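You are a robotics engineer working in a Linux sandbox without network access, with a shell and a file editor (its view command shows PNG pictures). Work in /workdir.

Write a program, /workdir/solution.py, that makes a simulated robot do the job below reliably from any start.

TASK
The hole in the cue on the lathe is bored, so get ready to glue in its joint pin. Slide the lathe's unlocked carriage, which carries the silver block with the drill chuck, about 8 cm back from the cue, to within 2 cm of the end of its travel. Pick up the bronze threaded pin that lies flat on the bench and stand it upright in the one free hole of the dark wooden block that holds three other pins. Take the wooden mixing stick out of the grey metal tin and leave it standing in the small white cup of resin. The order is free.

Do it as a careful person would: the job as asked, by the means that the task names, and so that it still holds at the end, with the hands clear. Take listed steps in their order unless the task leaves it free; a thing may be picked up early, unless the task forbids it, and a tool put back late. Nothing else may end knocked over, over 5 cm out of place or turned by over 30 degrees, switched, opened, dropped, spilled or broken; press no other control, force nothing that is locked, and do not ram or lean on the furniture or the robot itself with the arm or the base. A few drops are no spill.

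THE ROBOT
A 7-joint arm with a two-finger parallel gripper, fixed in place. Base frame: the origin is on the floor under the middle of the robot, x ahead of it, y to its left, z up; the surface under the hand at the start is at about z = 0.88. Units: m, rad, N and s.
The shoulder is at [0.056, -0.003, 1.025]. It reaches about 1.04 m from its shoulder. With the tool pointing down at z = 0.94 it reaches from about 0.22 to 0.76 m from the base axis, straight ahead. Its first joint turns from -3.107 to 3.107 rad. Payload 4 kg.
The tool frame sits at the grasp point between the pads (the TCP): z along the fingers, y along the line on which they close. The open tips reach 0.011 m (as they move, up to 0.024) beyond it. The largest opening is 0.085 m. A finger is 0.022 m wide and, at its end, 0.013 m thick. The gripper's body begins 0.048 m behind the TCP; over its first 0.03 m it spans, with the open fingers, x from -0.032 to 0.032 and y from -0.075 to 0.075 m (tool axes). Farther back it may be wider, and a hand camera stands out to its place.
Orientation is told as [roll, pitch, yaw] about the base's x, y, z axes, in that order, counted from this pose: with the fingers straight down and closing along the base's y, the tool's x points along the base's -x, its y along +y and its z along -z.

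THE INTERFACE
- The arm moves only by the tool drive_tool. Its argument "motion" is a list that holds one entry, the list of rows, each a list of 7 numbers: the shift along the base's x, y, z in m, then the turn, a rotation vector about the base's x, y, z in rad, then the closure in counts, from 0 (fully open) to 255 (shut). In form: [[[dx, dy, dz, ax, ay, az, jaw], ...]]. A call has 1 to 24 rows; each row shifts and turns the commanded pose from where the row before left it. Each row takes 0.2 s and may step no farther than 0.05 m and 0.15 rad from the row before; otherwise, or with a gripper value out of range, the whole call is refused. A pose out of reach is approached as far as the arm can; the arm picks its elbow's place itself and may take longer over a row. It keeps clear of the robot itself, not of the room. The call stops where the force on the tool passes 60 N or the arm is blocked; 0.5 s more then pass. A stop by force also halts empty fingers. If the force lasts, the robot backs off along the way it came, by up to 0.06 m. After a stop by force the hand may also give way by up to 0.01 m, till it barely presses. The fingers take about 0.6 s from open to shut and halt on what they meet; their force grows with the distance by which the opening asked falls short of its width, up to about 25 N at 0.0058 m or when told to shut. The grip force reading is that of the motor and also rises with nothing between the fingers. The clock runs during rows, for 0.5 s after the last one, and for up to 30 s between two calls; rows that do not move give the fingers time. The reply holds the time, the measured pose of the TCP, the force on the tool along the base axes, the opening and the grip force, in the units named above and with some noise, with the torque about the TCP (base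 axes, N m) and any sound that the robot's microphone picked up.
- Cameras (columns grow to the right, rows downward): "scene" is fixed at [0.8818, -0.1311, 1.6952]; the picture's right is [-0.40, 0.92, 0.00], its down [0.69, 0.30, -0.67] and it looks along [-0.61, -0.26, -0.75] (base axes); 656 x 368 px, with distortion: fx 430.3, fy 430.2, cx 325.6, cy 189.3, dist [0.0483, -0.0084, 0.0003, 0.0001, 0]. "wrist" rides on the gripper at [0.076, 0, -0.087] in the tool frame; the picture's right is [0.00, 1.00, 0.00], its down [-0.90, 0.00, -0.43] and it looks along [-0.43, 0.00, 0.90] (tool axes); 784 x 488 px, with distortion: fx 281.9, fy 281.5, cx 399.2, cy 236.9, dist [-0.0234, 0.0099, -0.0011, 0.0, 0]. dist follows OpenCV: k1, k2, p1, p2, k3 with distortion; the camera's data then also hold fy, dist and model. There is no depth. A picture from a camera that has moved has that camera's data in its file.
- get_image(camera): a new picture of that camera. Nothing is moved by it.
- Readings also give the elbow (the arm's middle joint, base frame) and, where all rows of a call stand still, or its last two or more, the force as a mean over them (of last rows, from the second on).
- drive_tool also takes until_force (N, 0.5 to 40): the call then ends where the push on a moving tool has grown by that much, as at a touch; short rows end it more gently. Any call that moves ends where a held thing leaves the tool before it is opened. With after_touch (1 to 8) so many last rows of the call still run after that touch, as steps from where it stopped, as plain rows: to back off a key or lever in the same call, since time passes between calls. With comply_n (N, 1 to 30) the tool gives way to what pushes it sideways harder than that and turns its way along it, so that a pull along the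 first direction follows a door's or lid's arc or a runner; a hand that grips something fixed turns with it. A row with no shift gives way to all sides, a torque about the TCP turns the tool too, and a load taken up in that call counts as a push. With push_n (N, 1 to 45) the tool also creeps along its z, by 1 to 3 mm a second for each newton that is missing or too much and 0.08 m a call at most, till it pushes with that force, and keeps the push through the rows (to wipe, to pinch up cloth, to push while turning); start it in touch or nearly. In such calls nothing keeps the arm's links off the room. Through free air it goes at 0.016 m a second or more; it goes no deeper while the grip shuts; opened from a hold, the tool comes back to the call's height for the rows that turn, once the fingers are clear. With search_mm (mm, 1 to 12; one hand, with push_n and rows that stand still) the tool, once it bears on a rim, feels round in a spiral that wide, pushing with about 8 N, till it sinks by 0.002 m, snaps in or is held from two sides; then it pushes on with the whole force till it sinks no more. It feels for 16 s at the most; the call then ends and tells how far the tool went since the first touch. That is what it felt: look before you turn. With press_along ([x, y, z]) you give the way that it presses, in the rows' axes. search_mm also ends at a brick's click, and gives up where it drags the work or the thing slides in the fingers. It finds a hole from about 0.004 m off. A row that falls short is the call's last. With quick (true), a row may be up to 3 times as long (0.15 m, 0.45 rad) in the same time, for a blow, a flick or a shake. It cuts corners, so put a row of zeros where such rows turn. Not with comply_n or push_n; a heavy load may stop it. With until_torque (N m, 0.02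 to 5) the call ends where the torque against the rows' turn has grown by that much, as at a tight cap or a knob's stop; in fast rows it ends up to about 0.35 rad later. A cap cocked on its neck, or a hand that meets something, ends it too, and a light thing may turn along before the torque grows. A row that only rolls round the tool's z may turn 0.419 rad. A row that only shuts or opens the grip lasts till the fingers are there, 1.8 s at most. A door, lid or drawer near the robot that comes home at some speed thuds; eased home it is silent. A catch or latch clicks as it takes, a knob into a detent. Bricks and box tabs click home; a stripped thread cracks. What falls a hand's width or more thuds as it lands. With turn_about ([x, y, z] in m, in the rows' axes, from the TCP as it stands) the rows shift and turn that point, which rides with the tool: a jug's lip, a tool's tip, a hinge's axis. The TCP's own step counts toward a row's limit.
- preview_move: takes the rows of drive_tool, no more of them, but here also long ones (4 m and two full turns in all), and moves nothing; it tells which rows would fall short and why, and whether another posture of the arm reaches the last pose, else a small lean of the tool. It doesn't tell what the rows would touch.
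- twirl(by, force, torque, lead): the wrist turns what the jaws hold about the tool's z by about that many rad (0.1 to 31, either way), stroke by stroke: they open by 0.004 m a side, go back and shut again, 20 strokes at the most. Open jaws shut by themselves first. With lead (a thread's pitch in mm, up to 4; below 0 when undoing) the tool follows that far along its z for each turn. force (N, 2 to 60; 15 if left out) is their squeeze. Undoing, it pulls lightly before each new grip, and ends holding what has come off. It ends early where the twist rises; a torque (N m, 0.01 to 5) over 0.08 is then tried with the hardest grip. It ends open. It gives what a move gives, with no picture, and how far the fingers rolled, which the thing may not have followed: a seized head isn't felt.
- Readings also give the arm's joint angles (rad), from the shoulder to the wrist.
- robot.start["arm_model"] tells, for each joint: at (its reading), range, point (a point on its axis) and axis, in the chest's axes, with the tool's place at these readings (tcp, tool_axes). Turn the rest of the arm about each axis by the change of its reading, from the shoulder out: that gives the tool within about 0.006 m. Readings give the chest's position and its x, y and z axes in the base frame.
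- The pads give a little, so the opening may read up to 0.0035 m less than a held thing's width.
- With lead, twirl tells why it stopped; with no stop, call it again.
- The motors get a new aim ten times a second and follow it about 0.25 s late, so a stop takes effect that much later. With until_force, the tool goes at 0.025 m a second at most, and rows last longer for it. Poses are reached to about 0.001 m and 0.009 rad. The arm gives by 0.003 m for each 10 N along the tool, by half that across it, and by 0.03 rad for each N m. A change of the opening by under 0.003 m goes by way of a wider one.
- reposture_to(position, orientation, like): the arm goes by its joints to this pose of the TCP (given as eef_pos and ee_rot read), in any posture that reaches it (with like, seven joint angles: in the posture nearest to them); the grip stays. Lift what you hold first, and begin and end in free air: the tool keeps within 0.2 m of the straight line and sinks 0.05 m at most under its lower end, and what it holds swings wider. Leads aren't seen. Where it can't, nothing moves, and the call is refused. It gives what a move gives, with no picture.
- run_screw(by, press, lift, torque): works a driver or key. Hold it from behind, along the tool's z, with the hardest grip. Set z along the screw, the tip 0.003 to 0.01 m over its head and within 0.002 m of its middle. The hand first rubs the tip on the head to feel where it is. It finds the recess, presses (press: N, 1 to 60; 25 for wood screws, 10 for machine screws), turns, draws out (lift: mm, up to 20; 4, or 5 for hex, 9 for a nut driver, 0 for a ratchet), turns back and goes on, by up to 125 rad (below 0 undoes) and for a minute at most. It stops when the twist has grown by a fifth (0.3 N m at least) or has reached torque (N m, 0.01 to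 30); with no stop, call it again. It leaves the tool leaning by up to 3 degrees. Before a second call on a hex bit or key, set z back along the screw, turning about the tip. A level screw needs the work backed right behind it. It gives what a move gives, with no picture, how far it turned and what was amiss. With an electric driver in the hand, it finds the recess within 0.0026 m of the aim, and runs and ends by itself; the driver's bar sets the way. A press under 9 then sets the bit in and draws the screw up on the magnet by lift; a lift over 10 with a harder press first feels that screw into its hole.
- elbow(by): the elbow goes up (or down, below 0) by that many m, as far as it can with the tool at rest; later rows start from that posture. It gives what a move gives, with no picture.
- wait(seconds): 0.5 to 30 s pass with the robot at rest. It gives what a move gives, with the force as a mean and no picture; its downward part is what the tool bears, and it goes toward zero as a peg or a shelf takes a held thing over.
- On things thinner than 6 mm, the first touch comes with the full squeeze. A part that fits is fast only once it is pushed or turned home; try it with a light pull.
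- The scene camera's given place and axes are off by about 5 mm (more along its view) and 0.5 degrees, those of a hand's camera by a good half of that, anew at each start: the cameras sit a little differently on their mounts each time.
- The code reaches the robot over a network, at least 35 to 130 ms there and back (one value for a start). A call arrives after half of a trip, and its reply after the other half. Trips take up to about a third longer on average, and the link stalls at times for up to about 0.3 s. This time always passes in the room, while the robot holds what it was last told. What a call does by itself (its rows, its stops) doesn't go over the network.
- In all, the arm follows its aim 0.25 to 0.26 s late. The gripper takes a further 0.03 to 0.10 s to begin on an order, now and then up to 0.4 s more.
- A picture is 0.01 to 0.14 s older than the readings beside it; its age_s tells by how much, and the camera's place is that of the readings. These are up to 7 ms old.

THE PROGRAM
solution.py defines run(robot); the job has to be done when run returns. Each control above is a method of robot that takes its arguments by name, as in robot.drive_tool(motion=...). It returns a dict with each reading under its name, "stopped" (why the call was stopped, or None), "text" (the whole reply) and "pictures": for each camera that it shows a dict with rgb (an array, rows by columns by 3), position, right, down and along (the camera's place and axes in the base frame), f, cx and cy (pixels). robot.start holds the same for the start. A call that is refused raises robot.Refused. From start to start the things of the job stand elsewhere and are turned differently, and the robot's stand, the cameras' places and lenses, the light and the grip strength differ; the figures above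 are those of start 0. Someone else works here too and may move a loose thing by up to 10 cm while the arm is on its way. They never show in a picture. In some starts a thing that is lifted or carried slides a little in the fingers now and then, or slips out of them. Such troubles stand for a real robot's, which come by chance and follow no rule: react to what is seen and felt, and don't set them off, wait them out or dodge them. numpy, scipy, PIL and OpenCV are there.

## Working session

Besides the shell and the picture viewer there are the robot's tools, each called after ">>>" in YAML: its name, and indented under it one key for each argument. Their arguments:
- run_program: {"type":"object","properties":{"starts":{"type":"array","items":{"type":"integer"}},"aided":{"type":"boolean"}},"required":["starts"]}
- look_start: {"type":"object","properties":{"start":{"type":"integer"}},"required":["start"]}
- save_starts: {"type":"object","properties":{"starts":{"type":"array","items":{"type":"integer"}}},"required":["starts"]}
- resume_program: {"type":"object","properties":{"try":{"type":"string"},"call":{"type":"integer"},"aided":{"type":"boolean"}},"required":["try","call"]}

Start 0 reads:
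time: 0.0
eef_pos: [0.2445, -0.2858, 1.1564]
ee_rot: [0.0, 0.0, 0.0]
ft_force: [-0.1, -0.4, -0.2]
wrist_torque: [0.02, -0.03, 0.02]
width: 0.0851
grasp_force: 0.1
joint angles: [-0.984, 0.063, 0.019, 1.44, -0.002, 1.639, -2.14]
elbow: [0.0698, -0.0244, 1.446]
chest position: [0.0001, -0.0001, 1.0248]
chest axes: [[1.0, -0.0002, 0.0], [0.0002, 1.0, 0.0], [0.0, 0.0, 1.0]]
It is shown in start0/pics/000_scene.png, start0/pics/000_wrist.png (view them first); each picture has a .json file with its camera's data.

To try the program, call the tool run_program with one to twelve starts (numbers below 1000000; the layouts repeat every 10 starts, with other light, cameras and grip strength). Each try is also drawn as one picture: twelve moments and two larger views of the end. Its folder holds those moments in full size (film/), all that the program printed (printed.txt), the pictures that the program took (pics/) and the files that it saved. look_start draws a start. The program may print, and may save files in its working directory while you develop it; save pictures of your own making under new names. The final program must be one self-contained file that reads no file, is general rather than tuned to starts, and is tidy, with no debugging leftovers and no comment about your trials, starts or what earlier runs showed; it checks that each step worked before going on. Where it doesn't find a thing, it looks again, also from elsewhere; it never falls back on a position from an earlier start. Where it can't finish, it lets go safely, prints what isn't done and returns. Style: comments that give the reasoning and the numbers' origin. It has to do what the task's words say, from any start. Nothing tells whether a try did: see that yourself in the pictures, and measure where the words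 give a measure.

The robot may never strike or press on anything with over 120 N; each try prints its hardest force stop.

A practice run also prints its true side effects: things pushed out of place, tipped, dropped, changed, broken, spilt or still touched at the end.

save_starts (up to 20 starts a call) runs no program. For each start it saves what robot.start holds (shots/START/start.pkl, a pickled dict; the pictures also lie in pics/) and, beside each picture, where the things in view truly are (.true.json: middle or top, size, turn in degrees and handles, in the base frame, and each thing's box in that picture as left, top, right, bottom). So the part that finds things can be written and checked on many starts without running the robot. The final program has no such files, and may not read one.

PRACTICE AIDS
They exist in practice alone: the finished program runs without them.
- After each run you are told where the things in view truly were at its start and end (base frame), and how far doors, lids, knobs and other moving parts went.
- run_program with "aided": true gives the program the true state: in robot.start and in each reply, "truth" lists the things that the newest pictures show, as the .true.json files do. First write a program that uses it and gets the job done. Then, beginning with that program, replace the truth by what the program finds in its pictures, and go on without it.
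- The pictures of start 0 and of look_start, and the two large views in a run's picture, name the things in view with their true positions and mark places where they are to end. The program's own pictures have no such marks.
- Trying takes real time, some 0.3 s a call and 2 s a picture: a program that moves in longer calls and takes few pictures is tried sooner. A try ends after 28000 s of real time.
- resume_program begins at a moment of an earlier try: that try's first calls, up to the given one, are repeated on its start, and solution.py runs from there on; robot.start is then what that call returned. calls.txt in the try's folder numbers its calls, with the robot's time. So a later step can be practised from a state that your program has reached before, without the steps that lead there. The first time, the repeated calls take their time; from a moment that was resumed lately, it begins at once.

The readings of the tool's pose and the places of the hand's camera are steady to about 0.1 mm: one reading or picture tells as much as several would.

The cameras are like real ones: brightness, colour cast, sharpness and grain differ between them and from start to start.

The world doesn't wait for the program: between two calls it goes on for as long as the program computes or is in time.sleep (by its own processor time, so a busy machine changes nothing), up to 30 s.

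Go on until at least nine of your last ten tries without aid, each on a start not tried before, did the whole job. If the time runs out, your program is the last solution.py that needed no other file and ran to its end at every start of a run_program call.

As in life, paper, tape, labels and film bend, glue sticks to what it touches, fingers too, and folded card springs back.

```bash
cd /workdir; ls -laR . | head -50; cat start0/pics/*.json; nproc; free -g; python3 -c "import numpy, scipy, cv2, PIL; print(numpy.__version__, scipy.__version__, cv2.__version__, PIL.__version__)"; pip list 2>/dev/null
```

```text
.:
total 16
drwxr-xr-x  4 agent agent 4096 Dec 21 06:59 .
drwxr-xr-x 22 root  root  4096 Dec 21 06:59 ..
drwxr-xr-x  2 agent agent 4096 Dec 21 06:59 pics
drwxr-xr-x  3 agent agent 4096 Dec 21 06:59 start0

./pics:
total 8
drwxr-xr-x 2 agent agent 4096 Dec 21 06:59 .
drwxr-xr-x 4 agent agent 4096 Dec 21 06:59 ..

./start0:
total 12
drwxr-xr-x 3 agent agent 4096 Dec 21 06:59 .
drwxr-xr-x 4 agent agent 4096 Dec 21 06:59 ..
drwxr-xr-x 2 agent agent 4096 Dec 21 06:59 pics

./start0/pics:
total 940
drwxr-xr-x 2 agent agent   4096 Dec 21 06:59 .
drwxr-xr-x 3 agent agent   4096 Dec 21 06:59 ..
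-rw-r--r-- 1 agent agent    276 Jan  1  1970 000_scene.json
-rw-r--r-- 1 agent agent 402058 Jan  1  1970 000_scene.png
-rw-r--r-- 1 agent agent    273 Jan  1  1970 000_wrist.json
-rw-r--r-- 1 agent agent 539191 Jan  1  1970 000_wrist.png
{"position": [0.8818, -0.1311, 1.6952], "right": [-0.397, 0.9178, 0.0], "down": [0.6852, 0.2964, -0.6653], "along": [-0.6106, -0.2641, -0.7466], "f": 430.3, "cx": 325.6, "cy": 189.3, "fy": 430.2, "dist": [0.0483, -0.0084, 0.0003, 0.0001, 0], "model": "radial", "age_s": 0.081}{"position": [0.1689, -0.2867, 1.2438], "right": [-0.0003, 1.0, 0.0026], "down": [0.9031, -0.0008, 0.4294], "along": [0.4294, 0.0024, -0.9031], "f": 281.9, "cx": 399.2, "cy": 236.9, "fy": 281.5, "dist": [-0.0234, 0.0099, -0.0011, 0.0, 0], "model": "radial", "age_s": 0.071}2
               total        used        free      shared  buff/cache   available
Mem:               3           0           3           0           0           3
Swap:              0           0           0
2.3.5 1.16.1 4.12.0 12.3.0
```

View /workdir/start0/pics/000_scene.png

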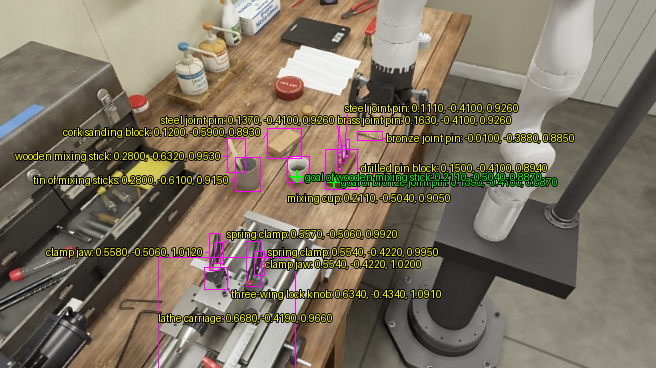

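View /workdir/start0/pics/000_wrist.png

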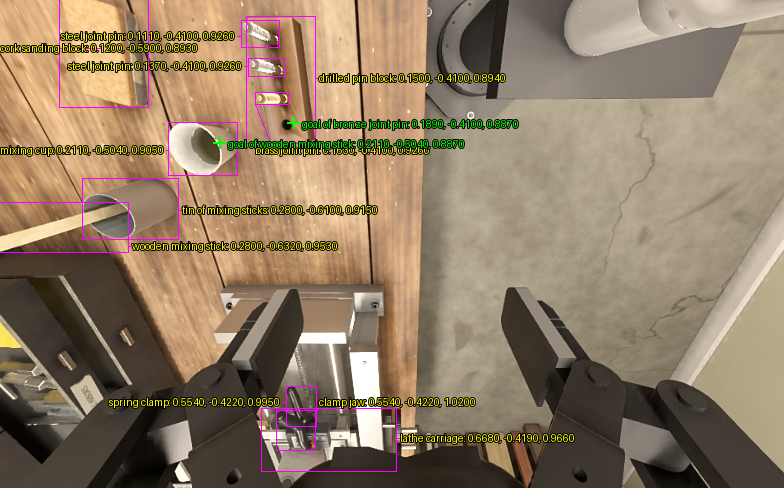

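>>> save_starts:
  starts: [0,1,2,3,4,5,6,7,8,9,10,11,12,13,14,15,16,17,18,19]

```text
shots/0: start.pkl, pics/000_scene.true.json, pics/000_wrist.true.json
shots/1: start.pkl, pics/000_scene.true.json, pics/000_wrist.true.json
shots/2: start.pkl, pics/000_scene.true.json, pics/000_wrist.true.json
shots/3: start.pkl, pics/000_scene.true.json, pics/000_wrist.true.json
shots/4: start.pkl, pics/000_scene.true.json, pics/000_wrist.true.json
shots/5: start.pkl, pics/000_scene.true.json, pics/000_wrist.true.json
shots/6: start.pkl, pics/000_scene.true.json, pics/000_wrist.true.json
shots/7: start.pkl, pics/000_scene.true.json, pics/000_wrist.true.json
shots/8: start.pkl, pics/000_scene.true.json, pics/000_wrist.true.json
shots/9: start.pkl, pics/000_scene.true.json, pics/000_wrist.true.json
shots/10: start.pkl, pics/000_scene.true.json, pics/000_wrist.true.json
shots/11: start.pkl, pics/000_scene.true.json, pics/000_wrist.true.json
shots/12: start.pkl, pics/000_scene.true.json, pics/000_wrist.true.json
shots/13: start.pkl, pics/000_scene.true.json, pics/000_wrist.true.json
shots/14: start.pkl, pics/000_scene.true.json, pics/000_wrist.true.json
shots/15: start.pkl, pics/000_scene.true.json, pics/000_wrist.true.json
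shots/16: start.pkl, pics/000_scene.true.json, pics/000_wrist.true.json
shots/17: start.pkl, pics/000_scene.true.json, pics/000_wrist.true.json
shots/18: start.pkl, pics/000_scene.true.json, pics/000_wrist.true.json
shots/19: start.pkl, pics/000_scene.true.json, pics/000_wrist.true.json
```

```bash
cd /workdir; ls -R shots/0; cat shots/0/pics/000_scene.true.json; echo; cat shots/0/pics/000_wrist.true.json; python3 -c "
import pickle
d=pickle.load(open('shots/0/start.pkl','rb'))
for k,v in d.items():
    if k=='pictures':
        for c,p in v.items():
            print(c,{kk:(vv if kk!='rgb' else vv.shape) for kk,vv in p.items()})
    else: print(k,v)
"
```

```text
shots/0:
pics
start.pkl

shots/0/pics:
000_scene.json
000_scene.png
000_scene.true.json
000_wrist.json
000_wrist.png
000_wrist.true.json
{"time_s": 0.0, "things": [{"name": "lathe carriage", "centre": [0.668, -0.419, 0.966], "moves": "slides", "axis": [1.0, 0.0, 0.0], "now": 0.08, "shut_open": [0.0, 0.11], "box": [158, 257, 295, 381]}, {"name": "bronze joint pin", "centre": [-0.01, -0.388, 0.885], "size": [0.009, 0.009, 0.076], "yaw": 0.0, "tilt": 90, "foot_top_z": [0.88, 0.889], "box": [357, 131, 382, 140]}, {"name": "free hole of the pin block", "top": [0.189, -0.41, 0.887], "size": [0.011, 0.011], "yaw": -90.0}, {"name": "wooden mixing stick", "centre": [0.28, -0.632, 0.953], "size": [0.012, 0.002, 0.14], "yaw": 0.0, "tilt": 11, "foot_top_z": [0.884, 1.022], "box": [227, 138, 245, 172]}, {"name": "mixing cup", "centre": [0.211, -0.504, 0.905], "size": [0.055, 0.054, 0.051], "yaw": -130.0, "tilt": 0, "foot_top_z": [0.88, 0.931], "box": [287, 156, 309, 182]}, {"name": "brass joint pin", "centre": [0.163, -0.41, 0.926], "size": [0.009, 0.009, 0.076], "yaw": -90.0, "tilt": 0, "foot_top_z": [0.888, 0.964], "box":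 [337, 152, 341, 170]}, {"name": "steel joint pin", "centre": [0.137, -0.41, 0.926], "size": [0.009, 0.009, 0.076], "yaw": -90.0, "tilt": 0, "foot_top_z": [0.888, 0.964], "box": [341, 145, 345, 162]}, {"name": "steel joint pin", "centre": [0.111, -0.41, 0.926], "size": [0.009, 0.009, 0.076], "yaw": -90.0, "tilt": 0, "foot_top_z": [0.888, 0.964], "box": [345, 139, 349, 157]}, {"name": "drilled pin block", "centre": [0.15, -0.41, 0.894], "size": [0.044, 0.116, 0.028], "yaw": -90.0, "tilt": 0, "foot_top_z": [0.88, 0.908], "box": [325, 149, 357, 189]}, {"name": "clamp jaw", "centre": [0.554, -0.422, 1.02], "moves": "turns", "axis": [0.29, -0.96, 0.0], "pivot": [0.555, -0.422, 1.008], "now": -0.3, "shut_open": [-25.0, 20.0], "box": [246, 241, 261, 286]}, {"name": "spring clamp", "centre": [0.554, -0.422, 0.995], "size": [0.085, 0.01, 0.017], "yaw": -163.0, "tilt": 0, "foot_top_z": [0.987, 1.004], "box": [254, 251, 264, 275]}, {"name": "clamp jaw", "centre": [0.558, -0.506, 1.012], "moves": "turns", "axis": [0.39, -0.92, 0.0], "pivot": [0.558, -0.506, 1.002], "now": -0.9, "shut_open": [-23.0, 20.0], "box": [209, 233, 220, 270]}, {"name": "tin of mixing sticks", "centre": [0.28, -0.61, 0.915], "size": [0.054, 0.054, 0.07], "yaw": -90.0, "tilt": 0, "foot_top_z": [0.88, 0.95], "box": [235, 157, 260, 191]}, {"name": "spring clamp", "centre": [0.557, -0.506, 0.992], "size": [0.072, 0.009, 0.014], "yaw": -157.0, "tilt": 0, "foot_top_z": [0.985, 0.999], "box": [214, 242, 223, 263]}, {"name": "cork sanding block", "centre": [0.12, -0.59, 0.893], "size": [0.09, 0.048, 0.026], "yaw": -15.0, "tilt": 0, "foot_top_z": [0.88, 0.906], "box": [267, 128, 301, 158]}, {"name": "three-wing lock knob", "centre": [0.634, -0.434, 1.091], "handles": [[0.634, -0.434, 1.093]], "moves": "turns", "axis":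 [0.0, 0.0, 1.0], "pivot": [0.634, -0.434, 1.073], "now": 0.0, "shut_open": [0.0, 120.0], "box": [204, 267, 227, 289]}]}
{"time_s": 0.0, "things": [{"name": "lathe carriage", "centre": [0.668, -0.419, 0.966], "moves": "slides", "axis": [1.0, 0.0, 0.0], "now": 0.08, "shut_open": [0.0, 0.11], "box": [261, 408, 396, 471]}, {"name": "bronze joint pin", "centre": [-0.01, -0.388, 0.885], "size": [0.009, 0.009, 0.076], "yaw": 0.0, "tilt": 90, "foot_top_z": [0.88, 0.889]}, {"name": "free hole of the pin block", "top": [0.189, -0.41, 0.887], "size": [0.011, 0.011], "yaw": -90.0}, {"name": "wooden mixing stick", "centre": [0.28, -0.632, 0.953], "size": [0.012, 0.002, 0.14], "yaw": 0.0, "tilt": 11, "foot_top_z": [0.884, 1.022], "box": [-12, 202, 128, 252]}, {"name": "mixing cup", "centre": [0.211, -0.504, 0.905], "size": [0.055, 0.054, 0.051], "yaw": -130.0, "tilt": 0, "foot_top_z": [0.88, 0.931], "box": [168, 122, 237, 175]}, {"name": "brass joint pin", "centre": [0.163, -0.41, 0.926], "size": [0.009, 0.009, 0.076], "yaw": -90.0, "tilt": 0, "foot_top_z": [0.888, 0.964], "box": [255, 92, 288, 104]}, {"name": "steel joint pin", "centre": [0.137, -0.41, 0.926], "size": [0.009, 0.009, 0.076], "yaw": -90.0, "tilt": 0, "foot_top_z": [0.888, 0.964], "box": [248, 58, 284, 76]}, {"name": "steel joint pin", "centre": [0.111, -0.41, 0.926], "size": [0.009, 0.009, 0.076], "yaw": -90.0, "tilt": 0, "foot_top_z": [0.888, 0.964], "box": [241, 20, 279, 47]}, {"name": "drilled pin block", "centre": [0.15, -0.41, 0.894], "size": [0.044, 0.116, 0.028], "yaw": -90.0, "tilt": 0, "foot_top_z": [0.88, 0.908], "box": [246, 16, 315, 143]}, {"name": "clamp jaw", "centre": [0.554, -0.422, 1.02], "moves": "turns", "axis": [0.29, -0.96, 0.0], "pivot": [0.555, -0.422, 1.008], "now": -0.3, "shut_open": [-25.0, 20.0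], "box": [276, 410, 315, 450]}, {"name": "spring clamp", "centre": [0.554, -0.422, 0.995], "size": [0.085, 0.01, 0.017], "yaw": -163.0, "tilt": 0, "foot_top_z": [0.987, 1.004], "box": [286, 386, 316, 426]}, {"name": "clamp jaw", "centre": [0.558, -0.506, 1.012], "moves": "turns", "axis": [0.39, -0.92, 0.0], "pivot": [0.558, -0.506, 1.002], "now": -0.9, "shut_open": [-23.0, 20.0]}, {"name": "tin of mixing sticks", "centre": [0.28, -0.61, 0.915], "size": [0.054, 0.054, 0.07], "yaw": -90.0, "tilt": 0, "foot_top_z": [0.88, 0.95], "box": [82, 178, 178, 239]}, {"name": "spring clamp", "centre": [0.557, -0.506, 0.992], "size": [0.072, 0.009, 0.014], "yaw": -157.0, "tilt": 0, "foot_top_z": [0.985, 0.999]}, {"name": "cork sanding block", "centre": [0.12, -0.59, 0.893], "size": [0.09, 0.048, 0.026], "yaw": -15.0, "tilt": 0, "foot_top_z": [0.88, 0.906], "box": [59, -11, 148, 107]}, {"name": "three-wing lock knob", "centre": [0.634, -0.434, 1.091], "handles": [[0.634, -0.434, 1.093]], "moves": "turns", "axis": [0.0, 0.0, 1.0], "pivot": [0.634, -0.434, 1.073], "now": 0.0, "shut_open": [0.0, 120.0]}]}stopped None
text time: 0.0
eef_pos: [0.2445, -0.2858, 1.1564]
ee_rot: [0.0, 0.0, 0.0]
ft_force: [-0.1, -0.4, -0.2]
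wrist_torque: [0.02, -0.03, 0.02]
width: 0.0851
grasp_force: 0.1
joint angles: [-0.984, 0.063, 0.019, 1.44, -0.002, 1.639, -2.14]
elbow: [0.0698, -0.0244, 1.446]
chest position: [0.0001, -0.0001, 1.0248]
chest axes: [[1.0, -0.0002, 0.0], [0.0002, 1.0, 0.0], [0.0, 0.0, 1.0]]
time 0.0
eef_pos [0.2445, -0.2858, 1.1564]
ee_rot [0.0, 0.0, 0.0]
ft_force [-0.1, -0.4, -0.2]
wrist_torque [0.02, -0.03, 0.02]
width 0.0851
grasp_force 0.1
joint angles [-0.984, 0.063, 0.019, 1.44, -0.002, 1.639, -2.14]
elbow [0.0698, -0.0244, 1.446]
chest position [0.0001, -0.0001, 1.0248]
chest axes [[1.0, -0.0002, 0.0], [0.0002, 1.0, 0.0], [0.0, 0.0, 1.0]]
scene {'position': array([ 0.8818, -0.1311,  1.6952]), 'right': array([-0.397 ,  0.9178,  0.    ]), 'down': array([ 0.6852,  0.2964, -0.6653]), 'along': array([-0.6106, -0.2641, -0.7466]), 'f': 430.3, 'cx': 325.6, 'cy': 189.3, 'fy': 430.2, 'dist': array([ 0.0483, -0.0084,  0.0003,  0.0001,  0.    ]), 'model': 'radial', 'age_s': 0.081, 'rgb': (368, 656, 3)}
wrist {'position': array([ 0.1689, -0.2867,  1.2438]), 'right': array([-3.0e-04,  1.0e+00,  2.6e-03]), 'down': array([ 9.031e-01, -8.000e-04,  4.294e-01]), 'along': array([ 0.4294,  0.0024, -0.9031]), 'f': 281.9, 'cx': 399.2, 'cy': 236.9, 'fy': 281.5, 'dist': array([-0.0234,  0.0099, -0.0011,  0.    ,  0.    ]), 'model': 'radial', 'age_s': 0.071, 'rgb': (488, 784, 3)}
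arm_model {'at': [-0.98419, 0.06283, 0.01885, 1.44025, -0.00122, 1.63869, -2.13908], 'range': [[-3.05433, 3.05433], [-2.19911, 2.19911], [-3.05433, 3.05433], [0.03491, 2.53073], [-3.05433, 3.05433], [-2.04204, 2.04204], [-3.05433, 3.05433]], 'point': [[0.06, 0.0, -0.1284], [0.0555, -0.003, 0.0], [0.0575, -0.0175, 0.21], [0.0702, -0.0251, 0.4199], [0.1875, -0.197, 0.434], [0.2445, -0.286, 0.4412], [0.2446, -0.2858, 0.2737]], 'axis': [[0.0, 0.0, 1.0], [0.8328, 0.5536, 0.0], [-0.0348, 0.0523, -0.998], [0.843, 0.5379, -0.0012], [-0.5367, 0.841, -0.0677], [0.843, 0.538, 0.0001], [0.0, -0.0001, 1.0]], 'slides': [False, False, False, False, False, False, False], 'tcp': [0.2446, -0.2858, 0.1317], 'tool_axes': [[-1.0, 0.0002, 0.0], [0.0002, 1.0, 0.0002], [0.0, 0.0001, -1.0]]}
```

```bash
cd /workdir; mkdir -p dev; python3 -c "
import cv2, numpy as np
for cam in ['scene','wrist']:
    ims=[cv2.imread(f'shots/{i}/pics/000_{cam}.png') for i in range(10)]
    print([im.shape for im in ims])
    h=max(im.shape[0] for im in ims); w=max(im.shape[1] for im in ims)
    ims=[cv2.copyMakeBorder(im,0,h-im.shape[0],0,w-im.shape[1],cv2.BORDER_CONSTANT) for im in ims]
    for i,im in enumerate(ims): cv2.putText(im,str(i),(5,25),0,1,(0,0,255),2)
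    cv2.imwrite(f'dev/all_{cam}_a.png',np.vstack([np.hstack(ims[i:i+2]) for i in (0,2,4)]))
    cv2.imwrite(f'dev/all_{cam}_b.png',np.vstack([np.hstack(ims[i:i+2]) for i in (6,8)]))
"
```

```text
[(368, 656, 3), (368, 656, 3), (368, 656, 3), (368, 656, 3), (368, 656, 3), (368, 656, 3), (368, 656, 3), (368, 656, 3), (368, 656, 3), (368, 656, 3)]
[(488, 784, 3), (488, 784, 3), (488, 784, 3), (488, 784, 3), (488, 784, 3), (488, 784, 3), (488, 784, 3), (488, 784, 3), (488, 784, 3), (488, 784, 3)]
```

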